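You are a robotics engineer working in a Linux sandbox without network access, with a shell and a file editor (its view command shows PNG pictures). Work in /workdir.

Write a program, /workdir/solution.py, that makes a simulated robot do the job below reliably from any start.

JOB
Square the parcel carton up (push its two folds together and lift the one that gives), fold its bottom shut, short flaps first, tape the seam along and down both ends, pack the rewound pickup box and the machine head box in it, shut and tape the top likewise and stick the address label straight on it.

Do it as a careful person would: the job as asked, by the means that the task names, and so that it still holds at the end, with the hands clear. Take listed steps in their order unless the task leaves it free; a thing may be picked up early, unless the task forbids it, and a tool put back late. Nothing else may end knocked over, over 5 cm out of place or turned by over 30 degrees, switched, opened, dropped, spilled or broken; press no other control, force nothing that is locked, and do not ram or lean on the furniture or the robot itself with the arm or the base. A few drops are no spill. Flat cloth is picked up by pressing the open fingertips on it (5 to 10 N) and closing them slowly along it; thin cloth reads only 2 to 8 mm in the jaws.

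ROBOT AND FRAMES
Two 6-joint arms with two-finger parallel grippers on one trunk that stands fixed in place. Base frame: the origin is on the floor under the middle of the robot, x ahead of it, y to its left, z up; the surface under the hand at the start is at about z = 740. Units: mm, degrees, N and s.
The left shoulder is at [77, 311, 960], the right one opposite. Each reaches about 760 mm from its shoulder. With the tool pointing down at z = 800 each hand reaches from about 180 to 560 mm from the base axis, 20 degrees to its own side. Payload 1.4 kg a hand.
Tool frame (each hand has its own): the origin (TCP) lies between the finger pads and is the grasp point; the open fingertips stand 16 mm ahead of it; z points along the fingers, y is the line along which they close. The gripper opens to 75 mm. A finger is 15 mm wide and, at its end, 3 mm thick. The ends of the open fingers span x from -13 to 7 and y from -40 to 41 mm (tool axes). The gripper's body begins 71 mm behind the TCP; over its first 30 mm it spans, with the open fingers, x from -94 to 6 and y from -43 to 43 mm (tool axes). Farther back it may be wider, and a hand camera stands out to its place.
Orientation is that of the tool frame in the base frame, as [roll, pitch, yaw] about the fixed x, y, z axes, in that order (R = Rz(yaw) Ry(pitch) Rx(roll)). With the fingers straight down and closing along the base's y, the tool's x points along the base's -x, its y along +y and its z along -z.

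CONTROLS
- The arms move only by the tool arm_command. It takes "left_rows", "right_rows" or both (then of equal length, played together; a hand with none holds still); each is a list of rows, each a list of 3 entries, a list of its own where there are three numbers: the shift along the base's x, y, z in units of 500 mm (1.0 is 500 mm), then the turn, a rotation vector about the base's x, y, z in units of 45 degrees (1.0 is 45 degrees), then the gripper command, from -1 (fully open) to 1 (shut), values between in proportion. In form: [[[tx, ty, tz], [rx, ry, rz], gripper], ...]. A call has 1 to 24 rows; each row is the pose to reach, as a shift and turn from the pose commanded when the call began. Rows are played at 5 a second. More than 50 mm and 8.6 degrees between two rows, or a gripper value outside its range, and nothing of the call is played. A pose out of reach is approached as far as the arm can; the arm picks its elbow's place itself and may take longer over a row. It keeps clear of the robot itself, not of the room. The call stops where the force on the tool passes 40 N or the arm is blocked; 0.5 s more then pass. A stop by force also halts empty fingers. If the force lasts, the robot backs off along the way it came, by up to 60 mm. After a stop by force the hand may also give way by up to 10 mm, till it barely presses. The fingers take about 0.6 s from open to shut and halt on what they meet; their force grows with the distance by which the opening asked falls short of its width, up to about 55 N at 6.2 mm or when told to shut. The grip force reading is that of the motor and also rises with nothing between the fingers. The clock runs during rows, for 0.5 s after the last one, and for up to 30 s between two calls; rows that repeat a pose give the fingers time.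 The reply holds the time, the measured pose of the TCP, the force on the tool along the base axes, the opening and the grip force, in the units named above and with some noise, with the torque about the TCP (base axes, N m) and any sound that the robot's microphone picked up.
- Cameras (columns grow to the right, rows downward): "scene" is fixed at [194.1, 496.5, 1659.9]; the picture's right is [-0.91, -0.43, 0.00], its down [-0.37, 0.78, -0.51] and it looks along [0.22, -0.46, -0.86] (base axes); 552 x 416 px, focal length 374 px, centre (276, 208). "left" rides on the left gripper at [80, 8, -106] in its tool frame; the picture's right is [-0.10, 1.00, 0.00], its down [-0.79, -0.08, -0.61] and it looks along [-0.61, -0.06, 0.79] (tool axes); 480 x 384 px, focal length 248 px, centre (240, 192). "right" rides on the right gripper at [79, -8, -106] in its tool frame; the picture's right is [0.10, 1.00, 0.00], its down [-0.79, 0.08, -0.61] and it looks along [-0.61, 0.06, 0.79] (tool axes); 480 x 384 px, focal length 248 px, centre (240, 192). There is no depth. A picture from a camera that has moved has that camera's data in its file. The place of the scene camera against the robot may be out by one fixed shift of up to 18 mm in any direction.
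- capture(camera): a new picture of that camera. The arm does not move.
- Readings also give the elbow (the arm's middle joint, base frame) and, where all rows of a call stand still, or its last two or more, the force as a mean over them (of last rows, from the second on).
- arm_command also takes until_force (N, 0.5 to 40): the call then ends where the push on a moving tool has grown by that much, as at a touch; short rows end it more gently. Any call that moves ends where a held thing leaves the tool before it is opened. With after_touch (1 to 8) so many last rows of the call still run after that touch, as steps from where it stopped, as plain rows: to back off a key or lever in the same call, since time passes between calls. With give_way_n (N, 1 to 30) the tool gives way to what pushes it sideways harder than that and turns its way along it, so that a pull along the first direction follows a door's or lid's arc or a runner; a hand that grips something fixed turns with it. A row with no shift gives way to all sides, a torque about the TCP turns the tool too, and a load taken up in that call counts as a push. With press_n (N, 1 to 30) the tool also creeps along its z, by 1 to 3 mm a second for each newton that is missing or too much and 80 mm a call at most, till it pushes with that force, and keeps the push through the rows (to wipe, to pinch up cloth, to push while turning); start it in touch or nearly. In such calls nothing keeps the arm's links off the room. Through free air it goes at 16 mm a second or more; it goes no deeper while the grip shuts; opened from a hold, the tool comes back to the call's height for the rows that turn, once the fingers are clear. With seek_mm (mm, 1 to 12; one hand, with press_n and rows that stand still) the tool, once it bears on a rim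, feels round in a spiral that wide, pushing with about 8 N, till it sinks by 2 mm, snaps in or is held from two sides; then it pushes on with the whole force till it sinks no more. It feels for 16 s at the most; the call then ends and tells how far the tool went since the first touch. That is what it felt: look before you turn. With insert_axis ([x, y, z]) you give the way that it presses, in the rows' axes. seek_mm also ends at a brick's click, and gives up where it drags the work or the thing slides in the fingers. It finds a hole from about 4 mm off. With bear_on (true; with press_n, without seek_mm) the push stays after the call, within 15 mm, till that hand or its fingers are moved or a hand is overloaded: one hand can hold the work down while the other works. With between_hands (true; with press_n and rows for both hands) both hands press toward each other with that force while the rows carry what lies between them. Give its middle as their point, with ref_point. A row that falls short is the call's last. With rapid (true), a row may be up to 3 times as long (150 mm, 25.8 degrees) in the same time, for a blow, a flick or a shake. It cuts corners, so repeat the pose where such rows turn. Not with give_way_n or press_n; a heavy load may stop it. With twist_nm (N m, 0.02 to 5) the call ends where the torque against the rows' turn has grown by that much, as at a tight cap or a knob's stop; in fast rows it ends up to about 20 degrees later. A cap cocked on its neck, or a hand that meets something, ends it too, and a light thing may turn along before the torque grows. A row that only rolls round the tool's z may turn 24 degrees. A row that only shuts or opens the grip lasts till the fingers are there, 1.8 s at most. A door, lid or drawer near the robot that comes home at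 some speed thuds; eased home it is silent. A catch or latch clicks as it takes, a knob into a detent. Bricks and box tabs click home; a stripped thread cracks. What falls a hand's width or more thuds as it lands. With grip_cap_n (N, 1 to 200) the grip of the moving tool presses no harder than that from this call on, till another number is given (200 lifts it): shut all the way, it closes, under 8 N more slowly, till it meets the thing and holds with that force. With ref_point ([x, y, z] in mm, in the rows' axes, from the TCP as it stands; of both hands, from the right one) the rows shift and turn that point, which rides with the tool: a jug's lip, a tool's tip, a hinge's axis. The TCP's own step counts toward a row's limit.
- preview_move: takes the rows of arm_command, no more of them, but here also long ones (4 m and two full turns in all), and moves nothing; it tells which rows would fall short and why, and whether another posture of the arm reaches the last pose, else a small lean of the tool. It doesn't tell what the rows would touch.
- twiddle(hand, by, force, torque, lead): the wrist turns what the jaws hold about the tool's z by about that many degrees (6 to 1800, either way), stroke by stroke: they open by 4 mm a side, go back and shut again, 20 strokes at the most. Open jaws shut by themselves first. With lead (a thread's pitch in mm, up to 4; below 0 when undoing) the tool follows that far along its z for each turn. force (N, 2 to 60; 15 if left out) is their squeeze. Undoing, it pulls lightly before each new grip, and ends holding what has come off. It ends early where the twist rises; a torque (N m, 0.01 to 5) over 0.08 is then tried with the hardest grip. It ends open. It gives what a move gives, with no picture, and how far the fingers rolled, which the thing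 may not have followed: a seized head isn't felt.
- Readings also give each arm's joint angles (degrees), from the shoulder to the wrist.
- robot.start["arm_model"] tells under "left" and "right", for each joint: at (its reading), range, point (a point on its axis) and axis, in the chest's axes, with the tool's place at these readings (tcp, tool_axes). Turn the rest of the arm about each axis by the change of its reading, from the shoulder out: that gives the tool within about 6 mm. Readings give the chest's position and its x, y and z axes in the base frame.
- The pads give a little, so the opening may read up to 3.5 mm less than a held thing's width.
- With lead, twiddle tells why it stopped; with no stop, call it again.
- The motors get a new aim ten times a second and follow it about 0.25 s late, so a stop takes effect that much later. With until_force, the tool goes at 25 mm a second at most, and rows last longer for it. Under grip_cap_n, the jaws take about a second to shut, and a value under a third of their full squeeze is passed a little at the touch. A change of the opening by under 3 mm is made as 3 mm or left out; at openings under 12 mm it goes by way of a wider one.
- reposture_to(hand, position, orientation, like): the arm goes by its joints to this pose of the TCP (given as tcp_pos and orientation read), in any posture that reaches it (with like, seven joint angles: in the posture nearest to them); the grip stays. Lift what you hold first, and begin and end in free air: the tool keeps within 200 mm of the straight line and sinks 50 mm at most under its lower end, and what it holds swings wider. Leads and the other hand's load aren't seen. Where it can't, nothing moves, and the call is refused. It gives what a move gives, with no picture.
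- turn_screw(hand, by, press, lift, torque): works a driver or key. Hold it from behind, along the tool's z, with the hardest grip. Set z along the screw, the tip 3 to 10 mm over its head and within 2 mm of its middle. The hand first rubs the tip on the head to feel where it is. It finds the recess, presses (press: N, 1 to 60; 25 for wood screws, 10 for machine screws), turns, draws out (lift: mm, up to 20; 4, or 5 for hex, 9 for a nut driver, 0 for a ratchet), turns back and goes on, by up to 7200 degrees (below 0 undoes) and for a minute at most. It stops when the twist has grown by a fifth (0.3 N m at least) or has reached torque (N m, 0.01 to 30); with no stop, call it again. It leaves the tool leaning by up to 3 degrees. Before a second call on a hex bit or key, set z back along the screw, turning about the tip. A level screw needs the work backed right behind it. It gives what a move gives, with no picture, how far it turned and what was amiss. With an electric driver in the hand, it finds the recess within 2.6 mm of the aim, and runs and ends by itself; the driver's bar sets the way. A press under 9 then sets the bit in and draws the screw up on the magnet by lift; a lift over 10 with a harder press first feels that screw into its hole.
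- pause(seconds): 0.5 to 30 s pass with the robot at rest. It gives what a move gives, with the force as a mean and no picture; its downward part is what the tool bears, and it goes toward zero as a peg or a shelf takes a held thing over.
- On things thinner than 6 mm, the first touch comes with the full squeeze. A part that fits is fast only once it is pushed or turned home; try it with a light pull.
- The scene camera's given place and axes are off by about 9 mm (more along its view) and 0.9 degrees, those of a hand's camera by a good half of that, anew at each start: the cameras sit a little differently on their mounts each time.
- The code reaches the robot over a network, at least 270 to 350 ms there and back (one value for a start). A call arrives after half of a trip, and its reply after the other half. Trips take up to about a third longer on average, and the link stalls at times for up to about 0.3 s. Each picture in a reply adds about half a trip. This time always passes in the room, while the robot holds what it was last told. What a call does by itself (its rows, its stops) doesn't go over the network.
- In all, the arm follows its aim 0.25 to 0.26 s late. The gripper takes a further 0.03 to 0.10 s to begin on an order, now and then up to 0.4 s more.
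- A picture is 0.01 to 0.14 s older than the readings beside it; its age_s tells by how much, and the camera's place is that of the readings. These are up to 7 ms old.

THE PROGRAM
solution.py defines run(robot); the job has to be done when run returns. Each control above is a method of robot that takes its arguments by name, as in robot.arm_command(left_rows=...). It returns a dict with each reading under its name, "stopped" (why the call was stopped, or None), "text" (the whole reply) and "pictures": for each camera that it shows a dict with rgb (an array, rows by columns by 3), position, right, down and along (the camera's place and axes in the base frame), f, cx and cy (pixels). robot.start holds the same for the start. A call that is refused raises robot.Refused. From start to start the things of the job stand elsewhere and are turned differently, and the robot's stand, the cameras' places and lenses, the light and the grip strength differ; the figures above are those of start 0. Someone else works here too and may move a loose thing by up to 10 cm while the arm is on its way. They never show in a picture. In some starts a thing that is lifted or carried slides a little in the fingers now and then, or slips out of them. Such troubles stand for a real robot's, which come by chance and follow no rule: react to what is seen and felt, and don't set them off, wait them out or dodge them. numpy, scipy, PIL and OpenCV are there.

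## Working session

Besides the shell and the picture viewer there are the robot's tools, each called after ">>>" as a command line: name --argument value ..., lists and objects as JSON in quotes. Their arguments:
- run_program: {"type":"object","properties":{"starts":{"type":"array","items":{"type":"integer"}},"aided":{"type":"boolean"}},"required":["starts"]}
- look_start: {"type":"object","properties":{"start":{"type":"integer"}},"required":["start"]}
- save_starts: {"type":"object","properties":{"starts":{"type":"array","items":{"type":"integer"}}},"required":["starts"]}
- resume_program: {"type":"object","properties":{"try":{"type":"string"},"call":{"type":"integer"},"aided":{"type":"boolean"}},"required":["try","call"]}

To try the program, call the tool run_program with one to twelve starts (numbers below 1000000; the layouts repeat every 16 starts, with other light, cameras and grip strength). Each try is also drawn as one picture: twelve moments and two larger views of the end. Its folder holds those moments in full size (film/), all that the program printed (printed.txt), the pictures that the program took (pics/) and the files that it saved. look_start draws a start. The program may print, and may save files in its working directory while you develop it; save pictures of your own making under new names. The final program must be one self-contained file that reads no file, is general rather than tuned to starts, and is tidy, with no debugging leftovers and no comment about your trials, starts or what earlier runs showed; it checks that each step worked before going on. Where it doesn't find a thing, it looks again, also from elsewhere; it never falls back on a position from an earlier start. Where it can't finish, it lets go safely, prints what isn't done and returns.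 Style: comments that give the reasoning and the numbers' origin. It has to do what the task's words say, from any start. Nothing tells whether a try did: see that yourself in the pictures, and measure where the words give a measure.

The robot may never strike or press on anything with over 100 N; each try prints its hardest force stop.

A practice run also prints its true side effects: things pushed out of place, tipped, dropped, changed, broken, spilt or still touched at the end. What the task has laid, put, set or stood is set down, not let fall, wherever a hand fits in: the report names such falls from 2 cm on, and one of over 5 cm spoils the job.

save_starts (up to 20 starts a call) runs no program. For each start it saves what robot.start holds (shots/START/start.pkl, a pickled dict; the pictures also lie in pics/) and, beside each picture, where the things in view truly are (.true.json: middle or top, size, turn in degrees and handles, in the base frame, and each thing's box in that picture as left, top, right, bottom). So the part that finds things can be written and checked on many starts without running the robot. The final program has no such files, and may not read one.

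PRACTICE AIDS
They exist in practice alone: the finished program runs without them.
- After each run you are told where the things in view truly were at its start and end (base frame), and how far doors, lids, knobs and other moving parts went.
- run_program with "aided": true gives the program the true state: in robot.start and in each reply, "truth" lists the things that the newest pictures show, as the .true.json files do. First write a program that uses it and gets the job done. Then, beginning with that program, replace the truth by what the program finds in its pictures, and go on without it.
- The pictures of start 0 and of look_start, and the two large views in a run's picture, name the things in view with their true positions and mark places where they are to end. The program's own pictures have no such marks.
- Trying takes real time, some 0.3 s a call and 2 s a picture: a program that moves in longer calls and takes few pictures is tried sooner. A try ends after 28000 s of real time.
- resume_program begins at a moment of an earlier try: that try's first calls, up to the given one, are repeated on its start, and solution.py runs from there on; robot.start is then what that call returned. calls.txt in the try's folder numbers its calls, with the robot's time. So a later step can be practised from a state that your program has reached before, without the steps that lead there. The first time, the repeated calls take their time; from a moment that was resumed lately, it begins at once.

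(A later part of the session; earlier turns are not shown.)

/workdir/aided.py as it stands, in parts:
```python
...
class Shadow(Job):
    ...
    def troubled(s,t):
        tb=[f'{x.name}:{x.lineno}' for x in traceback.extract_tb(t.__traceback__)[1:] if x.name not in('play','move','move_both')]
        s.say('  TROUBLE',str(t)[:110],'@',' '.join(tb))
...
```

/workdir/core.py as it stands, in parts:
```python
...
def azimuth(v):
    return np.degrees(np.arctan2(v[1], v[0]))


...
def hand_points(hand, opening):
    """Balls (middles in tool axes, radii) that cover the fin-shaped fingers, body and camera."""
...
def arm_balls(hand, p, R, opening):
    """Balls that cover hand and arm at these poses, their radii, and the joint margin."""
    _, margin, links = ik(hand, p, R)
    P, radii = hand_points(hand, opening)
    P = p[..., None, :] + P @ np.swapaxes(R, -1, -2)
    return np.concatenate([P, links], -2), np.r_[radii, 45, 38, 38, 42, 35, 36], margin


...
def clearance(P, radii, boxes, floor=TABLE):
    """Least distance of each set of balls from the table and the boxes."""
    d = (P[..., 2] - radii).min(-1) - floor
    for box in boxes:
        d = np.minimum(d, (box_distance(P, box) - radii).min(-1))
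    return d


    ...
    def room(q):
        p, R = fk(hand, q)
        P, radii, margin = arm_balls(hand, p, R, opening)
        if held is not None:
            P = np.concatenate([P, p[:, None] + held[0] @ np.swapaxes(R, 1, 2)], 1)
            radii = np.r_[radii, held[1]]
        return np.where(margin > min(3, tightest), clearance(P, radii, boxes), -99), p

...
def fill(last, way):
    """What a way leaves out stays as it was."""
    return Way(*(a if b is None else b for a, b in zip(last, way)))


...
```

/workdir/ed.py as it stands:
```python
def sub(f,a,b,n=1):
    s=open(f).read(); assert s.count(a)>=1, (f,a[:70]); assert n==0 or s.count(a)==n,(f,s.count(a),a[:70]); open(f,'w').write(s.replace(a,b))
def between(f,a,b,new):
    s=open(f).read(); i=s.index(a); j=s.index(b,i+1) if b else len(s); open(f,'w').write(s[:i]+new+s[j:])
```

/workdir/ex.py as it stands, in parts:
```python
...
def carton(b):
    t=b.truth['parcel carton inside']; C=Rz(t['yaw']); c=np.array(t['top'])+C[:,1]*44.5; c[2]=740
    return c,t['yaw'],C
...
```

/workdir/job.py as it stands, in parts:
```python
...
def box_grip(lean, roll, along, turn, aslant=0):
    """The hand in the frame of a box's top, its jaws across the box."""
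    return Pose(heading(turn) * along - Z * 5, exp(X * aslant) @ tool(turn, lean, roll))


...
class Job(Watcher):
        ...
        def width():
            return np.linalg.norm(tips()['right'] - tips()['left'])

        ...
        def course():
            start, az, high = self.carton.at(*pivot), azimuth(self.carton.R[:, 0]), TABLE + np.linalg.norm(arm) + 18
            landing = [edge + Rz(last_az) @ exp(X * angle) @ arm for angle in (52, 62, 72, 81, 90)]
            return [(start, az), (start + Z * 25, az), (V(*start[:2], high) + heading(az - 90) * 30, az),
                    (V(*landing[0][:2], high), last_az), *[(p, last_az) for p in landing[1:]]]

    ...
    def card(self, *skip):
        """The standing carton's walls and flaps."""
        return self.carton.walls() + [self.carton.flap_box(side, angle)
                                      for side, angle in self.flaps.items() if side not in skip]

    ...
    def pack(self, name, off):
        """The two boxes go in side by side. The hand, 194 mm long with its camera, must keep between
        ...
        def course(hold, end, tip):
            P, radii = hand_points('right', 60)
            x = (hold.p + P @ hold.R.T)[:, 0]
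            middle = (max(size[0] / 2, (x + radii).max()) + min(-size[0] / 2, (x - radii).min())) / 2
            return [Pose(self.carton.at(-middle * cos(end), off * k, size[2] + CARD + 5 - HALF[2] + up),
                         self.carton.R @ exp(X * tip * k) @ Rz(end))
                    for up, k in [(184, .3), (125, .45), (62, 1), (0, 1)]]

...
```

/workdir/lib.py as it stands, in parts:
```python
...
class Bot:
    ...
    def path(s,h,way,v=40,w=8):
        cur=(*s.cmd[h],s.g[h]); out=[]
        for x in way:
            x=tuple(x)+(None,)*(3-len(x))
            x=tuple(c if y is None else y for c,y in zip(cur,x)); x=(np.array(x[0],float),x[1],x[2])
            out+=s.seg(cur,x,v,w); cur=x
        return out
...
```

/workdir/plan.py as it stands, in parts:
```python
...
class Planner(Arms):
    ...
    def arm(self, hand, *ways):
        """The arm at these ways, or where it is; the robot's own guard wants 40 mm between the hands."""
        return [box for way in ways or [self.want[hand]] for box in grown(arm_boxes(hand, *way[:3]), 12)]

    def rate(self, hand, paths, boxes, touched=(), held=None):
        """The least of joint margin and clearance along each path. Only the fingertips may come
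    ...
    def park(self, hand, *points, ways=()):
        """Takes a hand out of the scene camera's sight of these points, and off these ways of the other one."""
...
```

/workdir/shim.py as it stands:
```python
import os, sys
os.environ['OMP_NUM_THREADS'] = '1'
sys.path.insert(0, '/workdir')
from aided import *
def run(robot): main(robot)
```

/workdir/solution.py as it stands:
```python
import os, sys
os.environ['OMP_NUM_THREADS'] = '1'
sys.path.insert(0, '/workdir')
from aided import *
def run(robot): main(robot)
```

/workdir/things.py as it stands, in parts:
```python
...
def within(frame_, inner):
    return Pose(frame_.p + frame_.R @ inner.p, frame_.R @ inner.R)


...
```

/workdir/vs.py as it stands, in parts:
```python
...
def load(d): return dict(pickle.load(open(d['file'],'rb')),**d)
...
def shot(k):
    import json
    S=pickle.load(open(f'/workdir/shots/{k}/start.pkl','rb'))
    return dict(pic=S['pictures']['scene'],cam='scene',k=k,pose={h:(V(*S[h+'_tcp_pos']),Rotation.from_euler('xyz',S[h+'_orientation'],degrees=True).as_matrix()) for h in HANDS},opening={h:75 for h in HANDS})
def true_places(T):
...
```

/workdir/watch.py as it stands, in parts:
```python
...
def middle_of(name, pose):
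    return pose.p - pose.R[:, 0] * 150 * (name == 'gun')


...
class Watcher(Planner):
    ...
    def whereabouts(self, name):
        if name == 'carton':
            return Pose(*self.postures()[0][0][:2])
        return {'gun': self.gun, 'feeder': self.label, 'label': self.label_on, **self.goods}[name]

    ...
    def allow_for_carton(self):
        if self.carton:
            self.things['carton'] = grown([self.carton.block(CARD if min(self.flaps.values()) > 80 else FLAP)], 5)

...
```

>>> run_program --starts '[1]' --aided true

```text
start 1: the program ran to its end; ended at 9 s after 1 calls; force stops 0; side effects: none; picture: runs/096_start1/film.png
truly, at the start (base frame, mm): rewound pickup box middle [526.0, 109.0, 772.0], turned -144.0 degrees; parcel carton inside top [356.0, -224.0, 818.0], turned -83.0 degrees; machine head box middle [473.0, 182.0, 769.0], turned -144.0 degrees; address label middle [374.0, 55.0, 827.0], turned 126.0 degrees; parcel carton left bottom flap middle [311.0, -195.0, 748.0], turned to 0.0 degrees (shut 90.0, open 0.0); parcel carton left wall middle [395.0, -184.0, 748.0], turned to 2.0 degrees (shut 90.0, open 0.0); parcel carton front bottom flap middle [312.0, -230.0, 742.0], turned to 0.0 degrees (shut 90.0, open 0.0); parcel carton left top flap middle [480.0, -173.0, 748.0], turned to 0.0 degrees (shut 90.0, open 0.0); parcel carton front top flap middle [488.0, -207.0, 742.0], turned to 0.0 degrees (shut 90.0, open 0.0); parcel carton back bottom flap middle [331.0, -379.0, 751.0], turned to 0.0 degrees (shut 90.0, open 0.0); parcel carton back wall middle [419.0, -367.0, 751.0], turned to 178.0 degrees (shut 90.0, open 0.0); label feeder middle [353.0, 40.0, 789.0], turned 126.0 degrees; parcel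 carton back top flap middle [507.0, -356.0, 751.0], turned to 0.0 degrees (shut 90.0, open 0.0); olive work board middle [428.0, 94.0, 746.0], turned 126.0 degrees; carton leaflet middle [738.0, -289.0, 873.0], turned -91.0 degrees
truly, at the end (base frame, mm): rewound pickup box middle [526.0, 109.0, 772.0], turned -144.0 degrees; parcel carton inside top [356.0, -224.0, 818.0], turned -83.0 degrees; machine head box middle [473.0, 182.0, 769.0], turned -144.0 degrees; address label middle [374.0, 55.0, 827.0], turned 126.0 degrees; parcel carton left bottom flap middle [311.0, -195.0, 748.0], turned to 0.0 degrees (shut 90.0, open 0.0); parcel carton left wall middle [395.0, -184.0, 748.0], turned to 2.0 degrees (shut 90.0, open 0.0); parcel carton front bottom flap middle [312.0, -230.0, 742.0], turned to 0.0 degrees (shut 90.0, open 0.0); parcel carton left top flap middle [480.0, -173.0, 748.0], turned to 0.0 degrees (shut 90.0, open 0.0); parcel carton front top flap middle [488.0, -207.0, 742.0], turned to 0.0 degrees (shut 90.0, open 0.0); parcel carton back bottom flap middle [331.0, -379.0, 751.0], turned to 0.0 degrees (shut 90.0, open 0.0); parcel carton back wall middle [419.0, -367.0, 751.0], turned to 178.0 degrees (shut 90.0, open 0.0); label feeder middle [353.0, 40.0, 789.0], turned 126.0 degrees; parcel carton back top flap middle [507.0, -356.0, 751.0], turned to 0.0 degrees (shut 90.0, open 0.0); olive work board middle [428.0, 94.0, 746.0], turned 126.0 degrees; carton leaflet middle [738.0, -289.0, 873.0], turned -91.0 degrees
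truly, parts that move: parcel carton left bottom flap turns from 90 (shut) to 0 (open) degrees: 0 at the start, 0 to 0 on the way, 0 at the end; parcel carton left wall turns from 90 (shut) to 0 (open) degrees: 2 at the start, 2 to 2 on the way, 2 at the end; parcel carton front bottom flap turns from 90 (shut) to 0 (open) degrees: 0 at the start, 0 to 0 on the way, 0 at the end; parcel carton left top flap turns from 90 (shut) to 0 (open) degrees: 0 at the start, 0 to 0 on the way, 0 at the end; parcel carton front top flap turns from 90 (shut) to 0 (open) degrees: 0 at the start, 0 to 0 on the way, 0 at the end; parcel carton back bottom flap turns from 90 (shut) to 0 (open) degrees: 0 at the start, 0 to 0 on the way, 0 at the end; parcel carton back wall turns from 90 (shut) to 0 (open) degrees: 178 at the start, 178 to 178 on the way, 178 at the end; parcel carton back top flap turns from 90 (shut) to 0 (open) degrees: 0 at the start, 0 to 0 on the way, 0 at the end
```

```bash
cd /workdir; tail runs/09[56]*/times.txt; cp shim.py solution.py
```

```text
==> runs/095_start0/times.txt <==
1798319632.75632 1798319656.1567137
==> runs/096_start1/times.txt <==
1798319731.1065834 1798319746.8101697
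```

```bash
cd /workdir; mkdir -p old; for f in core things eyes plan watch job aided; do cp $f.py old/${f}19a.py; done; awk '/^== swing2/{p=1} /^== pack/{p=0} p' runs/094_start127/log.txt | cut -c1-230 | head -50; echo ------; awk '/^== swing2/{p=1} /^== stand_up2/{p=0} p' runs/094_start114/log.txt | cut -c1-230 | head -30
```

```text
== swing2 call 270 t557 real 1148 | bB=90 fB=90 lB=90 lW=89 rB=90 in[406 -107 911] y-48 t90
   plan right swinging (0, 30, -90) 45
  #273 ! right hand out of reach, approached as far as the arm can: row 21 (row 21: the arm would meet the other arm; short by 4.0 mm and 2.0 degrees)
  #276 ! right hand out of reach, approached as far as the arm can: row 1 (row 1: the arm would meet the other arm; short by 8.0 mm and 3.0 degrees)
  #279 ! right hand out of reach, approached as far as the arm can: row 1 (row 1: the arm would meet the other arm; short by 5.0 mm and 2.0 degrees)
  TROUBLE the right hand finds no free way @ swing:378 go:74
== regroup2 call 281 t567 real 1166 | bB=90 fB=90 lB=90 lW=89 rB=90 in[406 -107 911] y-48 t90
   see #288 carton 1v [405 -107 132 89 90 90 90 90] err[-1 1 -0 0 -0 0 0 -0] o0.59 i0.85 s1.00
== swing2 call 288 t581 real 1190 | bB=90 fB=90 lB=90 lW=89 rB=90 in[406 -107 911] y-48 t90
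   plan right swinging (0, 30, 0) 48
   see #292 carton 2v [405 -106 131 90 90 90 90 90] err[-2 2 -1 1 0 0 -0 -0] o0.80 i0.91 s0.90
   see #300 carton 1v [470 -48 100 90 90 90 90 90] err[-1 1 0 0 0 0 0 -0] o0.75 i0.98 s1.00
== roll_over2 call 300 t605 real 1233 | bB=90 fB=90 lB=90 lW=89 rB=90 in[471 -48 911] y-80 t90
   plan left rolling (-20, -90) 72
   plan right rolling (-20, 90) 31
   see #307 carton 3v [470 -47 100 89 90 90 90 90] err[-1 2 0 -0 0 0 0 -0] o0.80 i0.98 s0.86
#308 t620 squeezed l:e[1 -6 2]F[-1 -4 3]o75 r:e[10 7 7]F[-4 7 1]o75 
#310 t624 lifted l:e[3 -8 3]F[-2 -4 4]o75 r:e[13 5 14]F[-5 8 0]o75 | bB=90 fB=90 lB=90 lW=89 rB=90 in[504 -46 936] y-78 t141
#311 t628 carried l:e[5 -7 1]F[-2 -3 5]o75 r:e[14 7 9]F[-5 7 1]o75 
#313 t632 laid l:e[1 -8 5]F[-1 -5 3]o75 r:e[12 7 12]F[-5 7 -0]o75 | bB=90 fB=90 lB=90 lW=89 rB=90 in[413 -120 931] y-77 t178
   see #319 carton 1v [452 -110 103 90 -0 0 -0 -0]  o0.84 i0.99 s1.00
== stand_up2 call 319 t646 real 1300 | bB=90 fB=90 lB=90 lW=89 rB=90 in[413 -120 931] y-77 t180
   plan right stand (0, -15, -1, 20, 8) 26
   see #324 carton 2v [452 -111 103 90 0 -0 -0 -0]  o0.68 i0.93 s0.80
#326 t664 pinched l:e[2 -10 1]F[-1 1 -0]o75 r:e[9 9 10]F[-9 -1 -5]o3 
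#328 t669 hanging r:e[10 9 12]F[-2 -2 -1]o3 | bB=90 fB=90 lB=90 lW=89 rB=90 in[425 -106 792] y-50 t123
#330 t673 landing r:e[9 8 10]F[-0 -2 -1]o3 
#331 t674 landing r:e[5 8 8]F[0 -1 -1]o3 
#332 t676 landing r:e[3 4 7]F[1 -1 -1]o3 
#333 t677 landing r:e[-0 3 5]F[1 -1 -1]o3 
#334 t678 landing r:e[-3 0 9]F[3 -1 -3]o3 
#335 t680 landing r:e[-5 -1 13]F[5 -0 -5]o3 
#337 t683 dragged r:e[13 12 14]F[0 -2 -3]o3 
   see #345 carton 1v [409 -115 133 91 2 -2 1 1] err[-2 3 -0 0 2 -2 -0 -0] o0.96 i0.98 s1.00
------
== swing2 call 321 t685 real 1292 | bB=90 fB=90 lB=90 lW=90 rB=90 in[373 -120 911] y-54 t90
   plan right swinging (0, 30, -90) 45
  #324 ! right hand out of reach, approached as far as the arm can: row 19 (row 19: the arm would meet the other arm; short by 8.0 mm and 2.0 degrees)
  #327 ! right hand out of reach, approached as far as the arm can: row 1 (row 1: the arm would meet the other arm; short by 3.0 mm and 2.0 degrees)
  #330 ! right hand out of reach, approached as far as the arm can: row 2 (row 2: the arm would meet the other arm; short by 7.0 mm and 5.0 degrees)
  TROUBLE the right hand finds no free way @ swing:378 go:74
== regroup2 call 332 t700 real 1312 | bB=90 fB=90 lB=90 lW=90 rB=90 in[373 -120 911] y-54 t90
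  #336 ! the right forearm leant on something, up to 5 N
   see #339 carton 1v [371 -118 126 90 90 90 90 90] err[-2 2 0 0 0 0 0 -0] o0.92 i0.99 s1.00
== swing2 call 339 t714 real 1333 | bB=90 fB=90 lB=90 lW=90 rB=90 in[373 -120 911] y-54 t90
   plan right swinging (0, 30, 0) 48
   see #343 carton 2v [370 -119 126 90 90 90 90 90] err[-3 2 -0 0 -0 0 0 -0] o0.87 i0.97 s0.90
   see #350 carton 1v [494 -63 139 86 -0 0 0 -0] err[-26 -41 -3 -3] o0.77 i0.96 s1.00
```

```bash
cd /workdir; sed -n 268,290p runs/094_start127/calls.txt | cut -c1-200; ls runs/094_start127 | head -30 | tr '\n' ' '; awk '/^== swing2 call 339/{p=1} /^== stand_up2/{p=0} p' runs/094_start114/log.txt | cut -c1-230 | head -30; grep -h "would meet" runs/094*/log.txt | sed 's/.*\(left\|right\) hand out/\1 hand out/' | cut -c1-170 | sed 's/row [0-9]*//g; s/short by.*//' | sort | uniq -c
```

```text
268 555.5 s arm_command
269 556.9 s arm_command
270 557.2 s capture
271 557.7 s preview_move
272 558.0 s preview_move
273 563.5 s arm_command
274 565.1 s arm_command
275 566.4 s reposture_to
276 567.4 s arm_command
277 569.0 s arm_command
278 570.1 s arm_command
279 570.4 s preview_move
280 575.2 s arm_command
281 575.5 s preview_move
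282 581.0 s arm_command
283 581.2 s capture
284 582.7 s preview_move
285 588.2 s arm_command
286 588.5 s capture
287 589.0 s capture
288 595.5 s arm_command
289 596.7 s arm_command
290 598.7 s arm_command
calls.txt ck_bring_to_spot2_391_t786.80.pkl ck_check_strip2_255_t529.40.pkl ck_flare_far1_116_t234.00.pkl ck_flare_far2_435_t869.30.pkl ck_flare_near2_451_t893.90.pkl ck_fold_short_left1_132_t261.10.pkl ck_fold_short_left2_467_t919.10.pkl ck_fold_short_right1_146_t292.50.pkl ck_fold_short_right2_481_t949.20.pkl ck_pack_machine2_345_t695.50.pkl ck_pack_machine2_363_t729.70.pkl ck_pack_rewound2_407_t818.00.pkl ck_regroup2_281_t567.40.pkl ck_regroup2_550_t1107.80.pkl ck_regroup2_561_t1126.60.pkl ck_regroup2_572_t1143.80.pkl ck_regroup2_583_t1160.40.pkl ck_regroup2_594_t1175.20.pkl ck_regroup2_605_t1189.90.pkl ck_regroup2_616_t1204.40.pkl ck_roll_over2_300_t605.20.pkl ck_shut1_160_t323.70.pkl ck_shut2_494_t977.20.pkl ck_square_up1_39_t81.40.pkl ck_stand_up1_86_t179.90.pkl ck_stand_up2_319_t645.50.pkl ck_swing2_270_t556.90.pkl ck_swing2_288_t581.00.pkl ck_tape1_200_t411.80.pkl == swing2 call 339 t714 real 1333 | bB=90 fB=90 lB=90 lW=90 rB=90 in[373 -120 911] y-54 t90
   plan right swinging (0, 30, 0) 48
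   see #343 carton 2v [370 -119 126 90 90 90 90 90] err[-3 2 -0 0 -0 0 0 -0] o0.87 i0.97 s0.90
   see #350 carton 1v [494 -63 139 86 -0 0 0 -0] err[-26 -41 -3 -3] o0.77 i0.96 s1.00
      1 left hand out of reach, approached as far as the arm can:  (: the arm would meet the robot's body; 
      6 right hand out of reach, approached as far as the arm can:  (: the arm would meet the other arm; 
     16 right hand out of reach, approached as far as the arm can:  (: the arm would meet the robot's body; 
```

```bash
cd /workdir; awk '/^== stand_up2/{p=1} p' runs/094_start120/log.txt | cut -c1-200 | grep -v "landing" | head -34; echo -----; awk '/^== pack/{p=1} p' runs/094_start113/log.txt | cut -c1-200 | head -40
```

```text
== stand_up2 call 469 t956 real 1851 | bB=90 fB=90 lB=90 lW=89 rB=90 in[454 -115 908] y-76 t180
   plan right stand (0, -15, -1, 20, 8) 26
   see #474 carton 2v [508 -110 102 91 0 0 0 -0]  o0.77 i0.89 s0.81
#476 t975 pinched l:e[1 -1 -1]F[-0 0 1]o75 r:e[4 2 2]F[-5 -0 -1]o3 
#478 t980 hanging r:e[9 2 8]F[-2 -1 0]o2 | bB=90 fB=90 fT=3 lB=90 lW=89 rB=90 in[458 -110 782] y-46 t118
#486 t993 dragged r:e[6 1 2]F[-1 -0 0]o2 
   see #494 carton 1v [447 -129 137 91 0 -1 2 3] err[8 0 -1 0 1 -1 1 -1] o0.90 i0.98 s1.00
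== pack machine2 call 494 t1006 real 1992 | bB=90 fB=90 fT=4 lB=90 lW=89 rB=90 in[438 -129 748] y-42 t90
   plan right best_place (453, 112, 775, 18, 50, 0, 0, 0, 0) 6
  TROUBLE the right hand finds no free way @ pack:965 bring_near:1026 take_box:896 go:74
== regroup2 call 496 t1012 real 2018 | bB=90 fB=90 fT=4 lB=90 lW=89 rB=90 in[438 -129 748] y-42 t90
   see #505 carton 1v [447 -129 137 91 0 -1 2 3] err[8 0 -1 -0 1 -1 1 -1] o0.87 i0.98 s1.00
== pack machine2 call 505 t1034 real 2060 | bB=90 fB=90 fT=4 lB=90 lW=89 rB=90 in[438 -129 748] y-42 t90
   plan right best_place (453, 112, 775, 18, 50, 0, 0, 0, 0) 6
  TROUBLE the right hand finds no free way @ pack:965 bring_near:1026 take_box:896 go:74
== regroup2 call 507 t1040 real 2090 | bB=90 fB=90 fT=4 lB=90 lW=89 rB=90 in[438 -129 748] y-42 t90
   see #516 carton 1v [447 -129 137 91 0 -1 2 3] err[8 0 -1 -0 1 -1 1 -1] o0.87 i0.98 s1.00
== pack machine2 call 516 t1064 real 2135 | bB=90 fB=90 fT=4 lB=90 lW=89 rB=90 in[438 -129 748] y-42 t90
   plan right best_place (453, 112, 775, 18, 50, 0, 0, 0, 0) 6
  TROUBLE the right hand finds no free way @ pack:965 bring_near:1026 take_box:896 go:74
== regroup2 call 518 t1070 real 2166 | bB=90 fB=90 fT=4 lB=90 lW=89 rB=90 in[438 -129 748] y-42 t90
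   see #527 carton 1v [447 -129 137 91 0 -1 2 3] err[8 0 -1 -0 1 -1 1 -1] o0.86 i0.98 s1.00
== pack machine2 call 527 t1096 real 2214 | bB=90 fB=90 fT=4 lB=90 lW=89 rB=90 in[438 -129 748] y-42 t90
   plan right best_place (453, 112, 775, 18, 50, 0, 0, 0, 0) 6
  TROUBLE the right hand finds no free way @ pack:965 bring_near:1026 take_box:896 go:74
== regroup2 call 529 t1103 real 2248 | bB=90 fB=90 fT=4 lB=90 lW=89 rB=90 in[438 -129 748] y-42 t90
   see #538 carton 1v [447 -129 137 91 0 -1 2 3] err[8 0 -1 -0 1 -1 1 -1] o0.86 i0.98 s1.00
== pack machine2 call 538 t1129 real 2286 | bB=90 fB=90 fT=4 lB=90 lW=89 rB=90 in[438 -129 748] y-42 t90
   plan right best_place (453, 112, 775, 18, 50, 0, 0, 0, 0) 6
  TROUBLE the right hand finds no free way @ pack:965 bring_near:1026 take_box:896 go:74
== regroup2 call 540 t1136 real 2317 | bB=90 fB=90 fT=4 lB=90 lW=89 rB=90 in[438 -129 748] y-42 t90
   see #549 carton 1v [447 -129 137 91 0 -1 2 3] err[8 0 -1 0 1 -1 1 -1] o0.86 i0.98 s1.00
== pack machine2 call 549 t1161 real 2357 | bB=90 fB=90 fT=4 lB=90 lW=89 rB=90 in[438 -129 748] y-42 t90
   plan right best_place (453, 112, 775, 18, 50, 0, 0, 0, 0) 6
-----
== pack machine2 call 344 t740 real 1444 | bB=90 fB=90 fT=4 lB=90 lW=89 rB=90 in[357 -252 748] y-58 t90
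   plan left best_place (320, 255, 775, 71, 0, 0, 0, 0, 0) 20
   see #349 machine head box 2v [470 191 36] err[-3 9 -0] o0.90 i0.82 s0.52
#352 t757 box taken l:e[-1 2 -4]F[0 0 1]o50 r:e[-0 1 -0]F[0 -0 0]o75 
#355 t766 box down l:e[1 0 16]F[2 -4 -16]o50 
#359 t772 box put l:e[-1 0 -0]F[0 -0 0]o75 
   see #361 machine head box 2v [321 251 71] err[-6 8 -1] o0.88 i0.77 s0.50
== pack machine2 call 361 t772 real 1508 | bB=90 fB=90 fT=4 lB=90 lW=89 rB=90 in[357 -252 748] y-58 t90
   plan right packing (180, -20) 6
   plan right ease (45, 0, 28, 0, 0) 20
   see #369 machine head box 2v [315 253 72] err[-12 10 -0] o0.85 i0.71 s0.37 e3
  TROUBLE the right hand has missed the machine head box @ pack:972 take_box:902 carry:683
== regroup2 call 371 t796 real 1555 | bB=90 fB=90 fT=4 lB=90 lW=89 rB=90 in[357 -252 748] y-58 t90
   see #382 machine head box 1v [322 253 72] err[-5 10 -0] o1.00 i0.92 s1.00
   see #387 carton 1v [351 -246 122 91 1 -3 3 1] err[-7 7 0 0 1 -2 2 -3] o0.83 i0.99 s0.96
== pack machine2 call 387 t817 real 1608 | bB=90 fB=90 fT=4 lB=90 lW=89 rB=90 in[357 -252 748] y-58 t90
   plan right packing (180, -20) 5
   plan right ease (45, 0, 28, 0, 0) 20
   see #394 machine head box 2v [315 252 72] err[-12 9 -0] o0.83 i0.70 s0.37 e3
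  TROUBLE the right hand has missed the machine head box @ pack:972 take_box:902 carry:683
== regroup2 call 396 t835 real 1647 | bB=90 fB=90 fT=4 lB=90 lW=89 rB=90 in[357 -252 748] y-58 t90
   see #407 machine head box 1v [322 253 72] err[-5 10 -0] o1.00 i0.93 s1.00
   see #412 carton 1v [351 -246 122 91 1 -3 3 2] err[-6 7 0 -0 1 -2 2 -2] o0.83 i0.99 s0.96
== pack machine2 call 412 t856 real 1697 | bB=90 fB=90 fT=4 lB=90 lW=89 rB=90 in[357 -252 748] y-58 t90
   plan right packing (180, -20) 5
   plan right ease (45, 0, 28, 0, 0) 20
   see #419 machine head box 2v [315 252 72] err[-12 9 -0] o0.81 i0.71 s0.37 e3
  TROUBLE the right hand has missed the machine head box @ pack:972 take_box:902 carry:683
== regroup2 call 421 t874 real 1738 | bB=90 fB=90 fT=4 lB=90 lW=89 rB=90 in[357 -252 748] y-58 t90
   see #432 machine head box 1v [322 253 72] err[-5 10 -0] o1.00 i0.92 s1.00
   see #437 carton 1v [351 -246 122 91 1 -3 3 2] err[-6 7 0 0 1 -2 2 -2] o0.81 i0.99 s0.96
== pack machine2 call 437 t896 real 1791 | bB=90 fB=90 fT=4 lB=90 lW=89 rB=90 in[357 -252 748] y-58 t90
   plan right packing (180, -20) 5
   plan right ease (45, 0, 28, 0, 0) 20
   see #444 machine head box 2v [315 251 72] err[-12 8 -0] o0.85 i0.70 s0.37 e3
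  TROUBLE the right hand has missed the machine head box @ pack:972 take_box:902 carry:683
== regroup2 call 446 t914 real 1835 | bB=90 fB=90 fT=4 lB=90 lW=89 rB=90 in[357 -252 748] y-58 t90
   see #457 machine head box 1v [322 253 72] err[-5 10 -0] o1.00 i0.92 s1.00
   see #462 carton 1v [352 -245 123 90 1 -3 2 7] err[-6 7 1 -1 1 -2 1 3] o0.79 i0.99 s0.96
== pack machine2 call 462 t936 real 1891 | bB=90 fB=90 fT=4 lB=90 lW=89 rB=90 in[357 -252 748] y-58 t90
```

```bash
cd /workdir; cat v28.py; cat v33.py; cat v32.py
```

```text
from vs import *
from job import *
import time
class F(Job):
    def __init__(s,d): s.__dict__.update(d['state']); s.d=d
    def call(s,name,camera): return {'pictures':{camera:s.d['pic']}}
    def pose(s,h): return s.d['pose'][h]
    def reading(s,h): return s.d['reading'][h]
    def opening(s,h): return s.d['opening'][h]
    def sighted(s,n,f): s.f=f
if __name__=='__main__':
  ims=[]
  for e in get(run=lambda r:r>=91,cam=lambda c:c!='scene',step=lambda s:s.startswith('pack')):
    d=load(e); st=d['state']; h=d['cam']; name=st['held'][h]
    if name not in GOODS: continue
    s=F(d); t=time.time(); hold=s.grip_on_box(h,name,s.hold); f=s.f
    box=within(Pose(*s.pose(h)),inverse(s.hold)); T=truth(d).get(name); tr=''
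    if T: tr=np.round((np.array(T['centre'])-box_of(name,box).c)@box.R),T.get('tilt')
    print(e["k"],e["n"],round(s.opening(h)),h[0],name[:3],np.round(f.values),Q(f),sure(f,5),tr,'%.1f'%(time.time()-t))
from v28 import *
class G(F):
    def __init__(s,k,ns):
        s.ds={}
        for n in ns: d=pickle.load(open(f'runs/{k}/rec/{n:04d}.pkl','rb')); s.ds[d['cam']]=d
        F.__init__(s,d)
    def call(s,name,camera): return {'pictures':{camera:s.ds[camera]['pic']}}
if __name__=='__main__':
  np.set_printoptions(precision=1,suppress=True,linewidth=200)
  for ns in (49,50),(641,642),(661,662):
    s=G('094_start124',ns); b0=s.bias['right'].copy(); g0=s.gun; print('gun before',g0.p,azimuth(g0.R[:,0])); s.look_at('gun','right'); v=s.f.views[1]
    print(ns,s.f.values,Q(s.f),'dfix',v.fix-v.usual,'maha',(v.fix-v.usual)@v.trust@(v.fix-v.usual),'dbias',(s.bias['right']-b0)[:9])
    P=Pose(*s.d['pose']['right']); h=within(inverse(s.gun),P); print(' hand in gun',h.p,'z',h.R[:,2],'y',h.R[:,1], 'home',s.gun_home and (s.gun_home.p,azimuth(s.gun_home.R[:,0])))
    t=truth(s.d).get('red tape gun'); print(' ',t and {k:v for k,v in t.items() if k!='box'})
import sys
from vs import *
ims=[]
for a in sys.argv[2:]:
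    k,n=a.split(':'); d=pickle.load(open(f'runs/{k if "_" in k else "094_start"+k}/rec/{int(n):04d}.pkl','rb')); ims.append(d['pic']['rgb']); w=d['state']['want']
    print(a,d['cam'],*[f"{h[0]} p{np.round(d['pose'][h][0])} e{np.round(d['pose'][h][0]-w[h].p)} turn{np.round(log(d['pose'][h][1]@w[h].R.T))} q{np.round(ik(h,*d['reading'][h])[0])} o{d['opening'][h]:.0f}" for h in HANDS if h==d['cam'] or d['cam']=='scene'])
sheet(ims,int(sys.argv[1]))
```

```bash
cd /workdir; cat > dry.py <<'E'
"""dev: runs steps from a checkpoint on an ideal robot with ideal sight (planning only)"""
import pickle,glob,sys,time,traceback
import vs
from job import *
np.set_printoptions(precision=0, suppress=True, linewidth=220)
def I(v): return '['+' '.join(f'{x:.0f}' for x in v)+']'
class R:
    class Refused(Exception): pass
    start={'pictures':{}}
class Dry(Job):
    quiet=False
    def __init__(s,f):
        ck=pickle.load(open(f,'rb')) if isinstance(f,str) else f
        s.robot=R; s.defaults(); s.__dict__.update(ck); s.bias={h:np.zeros(15) for h in HANDS}; s.log=[]; s.width=dict.fromkeys(HANDS); s.floor=None; s.rowsn=0
    def defaults(s):
        r=type('r',(),{'start':{'pictures':{},**{h+'_orientation':[180,0,180] for h in HANDS},**{h+'_tcp_pos':[300,300*(1 if h=='left' else -1),970] for h in HANDS}}})
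        Job.__init__(s,r); s.robot=R
    def say(s,*a):
        s.log.append(' '.join(map(str,a)))
        if not s.quiet: print(*a)
    def pose(s,h):
        p=s.want[h].p.copy()
        if s.floor is not None and s.held[h]: p[2]=max(p[2],s.floor)
        return p,s.want[h].R
    reading=pose
    def opening(s,h): return s.width[h] if s.want[h].opening<(s.width[h] or 0) else s.want[h].opening
    def play(s,paths):
        for h,rows in paths.items():
            for w in rows:
                s.want[h]=w=fill(s.want[h],w); s.rowsn+=1
                m=ik(h,w.p,w.R)[1]
                if m<0: s.say('   !! margin',h,round(m,1)); break
    def reaches(s,*a,**k): return True
    def look_at(s,*a,**k): return 0
    def find(s,name,hands=HANDS,reach=130):
        middle = middle_of(name, s.whereabouts(name))
        for hand in hands: s.park(hand, middle, *[middle + V(x, y, 50) for x in (-90, 90) for y in (-110, 110)])
        s.allow_for_carton(); s.lost.discard(name)
    def grip_on_box(s,h,n,hold): return hold
    def take_box(s,hand,name,grip): s.width[hand]=GOODS[name][1]; super().take_box(hand,name,grip)
    def take_gun(s,grip): s.width['right']=22; super().take_gun(grip)
    def put_box(s,hand,course,*a):
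        s.floor=within(course[-1],s.hold).p[2]; super().put_box(hand,course,*a); s.floor=None; s.width[hand]=None
    def note(s,*a): pass
    def begin(s,step): s.say('==',step[0].__name__,*[a for a in step[1:] if isinstance(a,(str,int))])
    def troubled(s,t): s.say('  TROUBLE',t,' '.join(f'{x.name}:{x.lineno}' for x in traceback.extract_tb(t.__traceback__)[1:]))
    def planned(s,hand,path,option,score):
        if path.__name__!='parking' or score<8: s.say('   plan',hand,path.__name__,tuple(x if isinstance(x,str) else int(x) for x in option if not isinstance(x,Pose)),round(score))
        super().planned(hand,path,option,score)
def ck(run,name,i=0):
    return sorted(glob.glob(f'/workdir/runs/{run}/ck_{name}*.pkl'),key=lambda f:float(f.split('_t')[-1][:-4]))[i]
E
cat > d1.py <<'E'
from dry import *
import plan as P
s=Dry(ck('094_start120','pack_machine2'))
print(s.carton.c,azimuth(s.carton.R[:,0]),{n:(g.p,round(azimuth(g.R[:,0]))) for n,g in s.goods.items()},s.label.p,azimuth(s.label.R[:,0]))
fr=P.find_route
def f(hand,a,b,op,boxes,held=None):
    r=fr(hand,a,b,op,boxes,held)
    if r is None:
        for q in a,b:
            p,R=fk(hand,q); B,rad,m=arm_balls(hand,p,R,op); print('  end',hand,q,p,'margin',round(m),{n:round(clearance(B,rad,bx,0)) for n,bx in {**s.things,'arm':s.arm(OTHER[hand])}.items()})
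    return r
P.find_route=f
try: s.pack('machine head box',-30)
except Trouble as t: s.troubled(t)
print(s.want['left'].p)
E
export OMP_NUM_THREADS=1; python d1.py
```

```text
Traceback (most recent call last):
  File "/workdir/d1.py", line 3, in <module>
    s=Dry(ck('094_start120','pack_machine2'))
  File "/workdir/dry.py", line 14, in __init__
    s.robot=R; s.defaults(); s.__dict__.update(ck); s.bias={h:np.zeros(15) for h in HANDS}; s.log=[]; s.width=dict.fromkeys(HANDS); s.floor=None; s.rowsn=0
               ~~~~~~~~~~^^
  File "/workdir/dry.py", line 17, in defaults
    Job.__init__(s,r); s.robot=R
    ~~~~~~~~~~~~^^^^^
  File "/workdir/job.py", line 84, in __init__
    super().__init__(robot)
    ~~~~~~~~~~~~~~~~^^^^^^^
  File "/workdir/watch.py", line 68, in __init__
    super().__init__(robot)
    ~~~~~~~~~~~~~~~~^^^^^^^
  File "/workdir/plan.py", line 18, in __init__
    super().__init__(robot)
    ~~~~~~~~~~~~~~~~^^^^^^^
  File "/workdir/core.py", line 297, in __init__
    self.sent = {h: self.reading(h) for h in HANDS}
                    ~~~~~~~~~~~~^^^
  File "/workdir/dry.py", line 22, in pose
    p=s.want[h].p.copy()
      ^^^^^^
AttributeError: 'Dry' object has no attribute 'want'
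```

```bash
cd /workdir; python - <<'E'
from ed import *
sub('dry.py',"        Job.__init__(s,r); s.robot=R","        s.__dict__.update(Job(r).__dict__); s.robot=R")
E
export OMP_NUM_THREADS=1; python d1.py
```

```text
[ 447. -129.  794.] 137.30670902388061 {'rewound pickup box': (array([605., 130., 792.]), 28), 'machine head box': (array([646.,  50., 787.]), 28)} [763. 162. 827.] 27.511149497246294
   plan right best_place (453, 112, 775, 18, 50, 0, 0, 0, 0) 6
  end right [-20.  -2.  99.  73.   0.   0.] [ 304. -389. 1010.] margin 15 {'carton': 182, 'leaflet': 521, 'feeder': 636, 'rewound pickup box': 538, 'machine head box': 494, 'board': 492, 'clutter': 418, 'gun': 307, 'arm': 490}
  end right [32. 65. 57.  8. -3.  2.] [621.  37. 805.] margin 18 {'carton': 6, 'leaflet': 177, 'feeder': 134, 'rewound pickup box': 24, 'machine head box': 13, 'board': 39, 'clutter': 624, 'gun': 497, 'arm': 238}
  TROUBLE the right hand finds no free way pack:965 bring_near:1026 take_box:40 take_box:896 go:74
[ 320.  300. 1010.]
```

```bash
cd /workdir; for k in 114 115 118 119 123 124 127; do echo "--- $k"; awk '/^== pack/{p=1} /^== (flare|fold_short)/{p=0} p' runs/094_start$k/log.txt | grep -E "^==|plan|box down|box put|TROUBLE|hold" | cut -c1-120 | sed 's/ t[0-9]* real.*in\[/ in[/' | head -24; done
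```

```text
--- 114
== pack machine2 call 376 in[347 -123 748] y-50 t90
   plan left best_place (303, 108, 775, 62, -15, 0, 0, 0, 0) 15
#389 t820 box down l:e[1 1 31]F[-0 -11 -23]o49 
#393 t826 box put l:e[-1 -1 1]F[0 0 -1]o75 
== pack machine2 call 395 in[347 -123 748] y-50 t90
   plan right packing (0, -16) 9
   plan right ease (30, 0, 15, 0, -10) 15
   see #409 hold 1v [-1 1 1 -5 1 -0]  o0.49 i0.96 s0.91
   plan right packing (0, -12) 9
#413 t870 box down r:e[1 1 11]F[2 5 -9]o51 
#417 t878 box put r:e[-1 -1 -4]F[-0 -1 2]o60 
== pack rewound2 call 423 in[347 -123 748] y-50 t90
   plan right packing (180, 8) -2
   plan right ease (30, 0, 15, 0, 0) 20
  TROUBLE the rewound pickup box has been moved @ pack:972 take_box:897 confirm:346
== pack rewound2 call 430 in[347 -123 748] y-50 t90
   plan right packing (0, 0) -1
   plan right ease (38, 0, 22, 0, -10) 17
  TROUBLE stopped in row 5 (right hand): the held thing left the tool; the commanded pose is now the measured one @ pack
== regroup2 call 443 in[347 -123 748] y-50 t90
== pack rewound2 call 458 in[347 -123 748] y-50 t90
   plan left packing (0, -8) 0
   plan left ease (30, 0, 15, 180, 0) 17
   see #479 hold 1v [1 0 2 -0 -1 -0]  o0.88 i0.85 s0.84
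--- 115
== pack machine2 call 322 in[356 -130 748] y-51 t90
   plan left packing (180, 8) -1
   plan left ease (30, 0, 15, 0, 0) 20
   see #335 hold 1v [2 -0 3 -0 -0 -0]  o0.59 i0.92 s0.70
   plan left packing (180, 16) -1
#339 t700 box down l:e[4 -6 21]F[1 -3 -5]o50 
#343 t707 box put l:e[2 -1 4]F[-0 0 -1]o60 
== pack rewound2 call 349 in[374 -115 748] y-44 t90
   plan left packing (180, 8) 6
   plan left ease (38, 0, 22, 0, 0) 20
   see #362 hold 1v [1 -0 3 -0 -0 0]  o0.83 i0.91 s0.70
   plan left packing (180, 16) 13
#366 t749 box down l:e[10 -14 49]F[4 -9 -12]o52 
  TROUBLE the rewound pickup box does not come to stand @ pack:980 put_box:921
== regroup2 call 367 in[374 -115 748] y-44 t90
#374 t768 box down l:e[9 -0 12]F[3 0 -6]o52 r:e[1 0 1]F[-0 -0 -1]o74 
#378 t774 box put l:e[-1 0 -0]F[0 0 -0]o75 
== pack rewound2 call 383 in[374 -115 748] y-44 t90
   plan left packing (180, 8) 6
   plan left ease (38, 0, 22, 0, 0) 20
   see #396 hold 1v [-0 -0 2 -0 -0 -0]  o0.86 i0.93 s0.74
   plan left packing (180, 16) 13
#400 t812 box down l:e[9 -15 47]F[4 -9 -12]o52 
  TROUBLE the rewound pickup box does not come to stand @ pack:980 put_box:921
--- 118
== pack machine2 call 391 in[352 -124 748] y-51 t90
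   plan left packing (180, 0) -2
   plan left ease (38, 0, 22, 0, 0) 19
   see #407 hold 1v [-1 0 1 -0 0 0]  o0.54 i0.95 s0.80
   plan left packing (180, -20) 6
#411 t901 box down l:e[3 -6 18]F[3 -2 -5]o50 
#415 t909 box put l:e[1 -1 -1]F[-0 0 0]o60 
   plan right viewing (0, 80, 380, 300) 24
== pack rewound2 call 427 in[352 -124 748] y-51 t90
   plan left packing (180, 8) 1
   plan left ease (38, 0, 22, 0, 0) 20
  TROUBLE the rewound pickup box has been moved @ pack:972 take_box:897 confirm:346
== pack rewound2 call 433 in[352 -124 748] y-51 t90
   plan left packing (180, 8) 1
   plan left ease (38, 0, 22, 0, 0) 20
   see #446 hold 1v [-0 0 2 -1 -0 1]  o0.83 i0.93 s0.85
   plan left packing (180, 16) 8
#450 t975 box down l:e[1 -6 18]F[1 -4 -5]o52 
#454 t982 box put l:e[1 -0 3]F[0 0 -0]o62 
   plan right viewing (0, 80, 380, 300) 24
--- 119
== pack machine2 call 314 in[350 -120 748] y-52 t90
   plan left packing (0, -20) 5
   plan left ease (38, 0, 22, 180, 0) 18
   see #327 hold 1v [1 -0 2 0 0 -0]  o0.52 i0.92 s0.73
   plan left packing (0, -24) 7
#331 t699 box down l:e[4 -7 20]F[3 -2 -5]o50 
#335 t708 box put l:e[-0 1 -0]F[-0 0 -0]o60 
== pack rewound2 call 341 in[350 -120 748] y-52 t90
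   plan left packing (0, 8) 5
   plan left ease (38, 0, 22, 180, 0) 20
   see #354 hold 1v [1 -0 2 0 0 -1]  o0.81 i0.88 s0.79
   plan left packing (0, 16) 13
#358 t748 box down l:e[4 -6 18]F[1 -3 -5]o52 
#362 t755 box put l:e[0 -1 -3]F[-0 1 1]o62 
--- 123
== pack machine2 call 336 in[362 -127 748] y-51 t90
   plan left best_place (402, 323, 787, -116, 0, 0, 0, 180, 0) 20
#347 t724 box down l:e[2 -2 15]F[1 -1 -9]o50 
#351 t730 box put l:e[-1 -2 -2]F[-0 0 1]o75 
== pack machine2 call 353 in[362 -127 748] y-51 t90
   plan left packing (0, -20) 5
   plan left ease (38, 0, 22, 180, 0) 18
   see #366 hold 1v [2 -0 1 1 -0 -0]  o0.52 i0.93 s0.79
   plan left packing (0, -24) 5
#370 t763 box down l:e[3 -7 19]F[3 -2 -5]o50 
#374 t770 box put l:e[-1 0 1]F[-0 -0 -0]o60 
== pack rewound2 call 380 in[362 -127 748] y-51 t90
   plan left packing (0, 8) 2
   plan left ease (38, 0, 22, 180, 0) 10
   see #394 hold 1v [1 -0 2 -0 0 0]  o0.81 i0.88 s0.83
   plan left packing (0, 16) 8
#398 t813 box down l:e[3 -5 18]F[1 -4 -5]o52 
#402 t821 box put l:e[-0 1 2]F[-0 1 -0]o62 
--- 124
== pack machine2 call 349 in[360 -256 748] y-58 t90
   plan right best_place (537, -139, 775, -85, 0, 0, 0, 0, -12) 17
#362 t784 box down r:e[-0 2 19]F[2 1 -6]o50 
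#366 t790 box put r:e[-2 1 -3]F[-0 -0 1]o75 
== pack machine2 call 368 in[360 -256 748] y-58 t90
   plan right packing (0, -20) 6
   plan right ease (30, 0, 15, 180, 0) 20
  TROUBLE stopped in row 1 (right hand): the held thing left the tool; the commanded pose is now the measured one @ pack
== regroup2 call 382 in[360 -256 748] y-58 t90
== pack machine2 call 398 in[360 -256 748] y-58 t90
   plan right packing (0, -20) 1
   plan right ease (30, 0, 15, 180, 0) 20
   see #412 hold 1v [1 -0 2 0 -0 0]  o0.60 i0.92 s0.74
   plan right packing (0, -24) 4
#416 t876 box down r:e[12 1 16]F[8 -0 -12]o50 
#420 t884 box put r:e[-1 -0 -4]F[-1 0 2]o60 
== pack rewound2 call 425 in[372 -255 748] y-57 t90
   plan right packing (180, 8) 5
   plan right ease (30, 0, 15, 0, 0) 20
   see #439 hold 1v [-2 0 2 -0 1 0]  o0.91 i0.85 s0.84
   plan right packing (180, 8) 7
#443 t929 box down r:e[2 1 11]F[2 -3 -9]o52 
#447 t937 box put r:e[1 -1 -4]F[-1 1 2]o62 
--- 127
== pack machine2 call 345 in[410 -117 748] y-47 t90
   plan left best_place (401, 198, 775, 81, 0, 0, 0, 0, -12) 17
#357 t724 box down l:e[3 -9 19]F[2 -3 -11]o51 
#361 t730 box put l:e[2 -8 2]F[0 -1 -0]o75 
== pack machine2 call 363 in[410 -117 748] y-47 t90
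   plan right packing (180, -20) 7
   plan right ease (38, 0, 22, 0, -10) 16
   see #377 hold 1v [10 1 6 -9 1 1]  o0.81 i0.95 s0.61
   plan right packing (180, -24) 5
#381 t772 box down r:e[10 8 17]F[9 2 -10]o51 
#385 t778 box put r:e[9 8 8]F[4 1 -3]o60 
== bring_to_spot2 call 391 in[419 -107 748] y-48 t90
   plan right dragging ('near', 0, 1) 28
== pack rewound2 call 407 in[403 -113 748] y-50 t90
   plan left packing (180, 8) 7
   plan left ease (45, 0, 28, 0, 0) 16
   see #421 hold 1v [-8 -0 -3 0 -1 1]  o0.89 i0.98 s0.87
   plan left packing (180, 16) 11
#425 t854 box down l:e[6 -13 18]F[-1 1 -1]o52 
#429 t861 box put l:e[3 -10 -2]F[-3 4 2]o61 
```

```bash
cd /workdir; cat > d2.py <<'E'
from dry import *
for run in '094_start115','094_start113','094_start120':
  s=Dry(ck(run,'pack_machine2')); s.flaps=dict.fromkeys(SIDES,0); size=GOODS['machine head box']; boxes=s.room('carton',*GOODS); print(run,s.carton.c,round(azimuth(s.carton.R[:,0])))
  def course(hold,end,tip,off):
    P, radii = hand_points('right', 60)
    x = (hold.p + P @ hold.R.T)[:, 0]
    middle = (max(size[0] / 2, (x + radii).max()) + min(-size[0] / 2, (x - radii).min())) / 2
    return [Pose(s.carton.at(-middle * cos(end), off * k, size[2] + CARD + 5 - HALF[2] + up), s.carton.R @ exp(X * tip * k) @ Rz(end)) for up, k in [(184, .3), (125, .45), (62, 1), (0, 1)]]
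  tips=range(-28,29,4)
  for hand in HANDS:
    for grip in PACKING_GRIPS[::2]:
      row=[]
      for end in 0,180:
        for off in -27,27:
          paths=[[Way(*within(b,box_grip(*grip)),60) for b in course(box_grip(*grip),end,t,off)] for t in tips]
          sc=s.rate(hand,paths,boxes,s.card()); i=sc.argmax(); m=min(ik(hand,w.p,w.R)[1] for w in paths[i])
          row.append(f'e{end} o{off}: {sc[i]:4.0f} t{tips[i]:3d} m{m:3.0f}')
      print(' ',hand[0],grip[:3],' | '.join(row))
E
export OMP_NUM_THREADS=1; python d2.py
```

```text
094_start115 [ 357. -123.  794.] 130
  l (16, 180, 0) e0 o-27:  -80 t 28 m-53 | e0 o27:  -80 t 28 m-53 | e180 o-27:  -89 t-28 m-59 | e180 o27:  -84 t-28 m-56
  l (30, 0, 15) e0 o-27:  -79 t-28 m-52 | e0 o27:  -76 t-28 m-51 | e180 o-27:   -0 t 24 m -0 | e180 o27:   -0 t 28 m -0
  l (38, 0, 22) e0 o-27:  -78 t-28 m-52 | e0 o27:  -76 t-28 m-51 | e180 o-27:   12 t-20 m 12 | e180 o27:   12 t 20 m 13
  l (45, 0, 28) e0 o-27:  -80 t-24 m-53 | e0 o27:  -80 t-20 m-53 | e180 o-27:   10 t-20 m 25 | e180 o27:   10 t 20 m 26
  r (16, 180, 0) e0 o-27:   -4 t-20 m 17 | e0 o27:   -8 t -8 m 14 | e180 o-27:    9 t-20 m 24 | e180 o27:   -1 t  0 m 18
  r (30, 0, 15) e0 o-27:   13 t-20 m 15 | e0 o27:   -0 t  4 m  7 | e180 o-27:   13 t-20 m 26 | e180 o27:   -0 t  4 m 18
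  r (38, 0, 22) e0 o-27:   12 t-20 m 13 | e0 o27:   -1 t 20 m -0 | e180 o-27:   12 t-20 m 28 | e180 o27:   -1 t  4 m 20
  r (45, 0, 28) e0 o-27:    8 t-20 m  8 | e0 o27:   -0 t 12 m -0 | e180 o-27:   10 t-20 m 29 | e180 o27:   -1 t  0 m 23
094_start113 [ 351. -246.  794.] 122
  l (16, 180, 0) e0 o-27: -151 t 28 m-101 | e0 o27: -152 t 28 m-101 | e180 o-27:  -88 t 28 m-59 | e180 o27:  -84 t 28 m-56
  l (30, 0, 15) e0 o-27: -119 t 28 m-79 | e0 o27: -119 t 28 m-80 | e180 o-27:  -69 t 28 m-46 | e180 o27:  -69 t 28 m-46
  l (38, 0, 22) e0 o-27: -132 t 28 m-88 | e0 o27: -133 t 28 m-88 | e180 o-27:  -49 t 28 m-33 | e180 o27:  -49 t 28 m-33
  l (45, 0, 28) e0 o-27: -144 t 28 m-96 | e0 o27: -144 t 28 m-96 | e180 o-27:  -30 t 28 m-20 | e180 o27:  -31 t 28 m-20
  r (16, 180, 0) e0 o-27:  -16 t 12 m  6 | e0 o27:  -18 t 16 m  5 | e180 o-27:    9 t-20 m 18 | e180 o27:   -1 t  0 m 17
  r (30, 0, 15) e0 o-27:    3 t-12 m  2 | e0 o27:   -0 t  4 m  2 | e180 o-27:   13 t-20 m 31 | e180 o27:    3 t  8 m 26
  r (38, 0, 22) e0 o-27:   -2 t  0 m -1 | e0 o27:   -4 t  8 m -3 | e180 o-27:   12 t-20 m 29 | e180 o27:    2 t  8 m 31
  r (45, 0, 28) e0 o-27:   -9 t  4 m -6 | e0 o27:  -11 t  8 m -7 | e180 o-27:   10 t-20 m 28 | e180 o27:   -0 t  8 m 35
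094_start120 [ 447. -129.  794.] 137
  l (16, 180, 0) e0 o-27: -122 t 28 m-81 | e0 o27: -122 t 28 m-82 | e180 o-27:  -88 t 28 m-59 | e180 o27:  -83 t 28 m-55
  l (30, 0, 15) e0 o-27:  -90 t 28 m-60 | e0 o27:  -91 t 12 m-61 | e180 o-27:  -40 t 28 m-27 | e180 o27:  -41 t 28 m-27
  l (38, 0, 22) e0 o-27: -103 t 28 m-68 | e0 o27: -103 t 28 m-69 | e180 o-27:  -20 t 28 m-13 | e180 o27:  -21 t 28 m-14
  l (45, 0, 28) e0 o-27: -114 t 28 m-76 | e0 o27: -115 t 28 m-76 | e180 o-27:   -1 t 28 m -1 | e180 o27:   -2 t 28 m -1
  r (16, 180, 0) e0 o-27:   -2 t-16 m -2 | e0 o27:   -1 t-12 m -1 | e180 o-27:    9 t-20 m 12 | e180 o27:   -1 t  0 m 11
  r (30, 0, 15) e0 o-27:   -2 t-24 m -2 | e0 o27:   -6 t-12 m -4 | e180 o-27:   13 t-20 m 29 | e180 o27:    3 t  8 m 19
  r (38, 0, 22) e0 o-27:  -11 t-24 m -8 | e0 o27:  -16 t-12 m-10 | e180 o-27:   12 t-20 m 35 | e180 o27:    2 t  8 m 25
  r (45, 0, 28) e0 o-27:  -22 t-24 m-14 | e0 o27:  -25 t-12 m-17 | e180 o-27:   10 t-20 m 41 | e180 o27:    1 t  8 m 31
```

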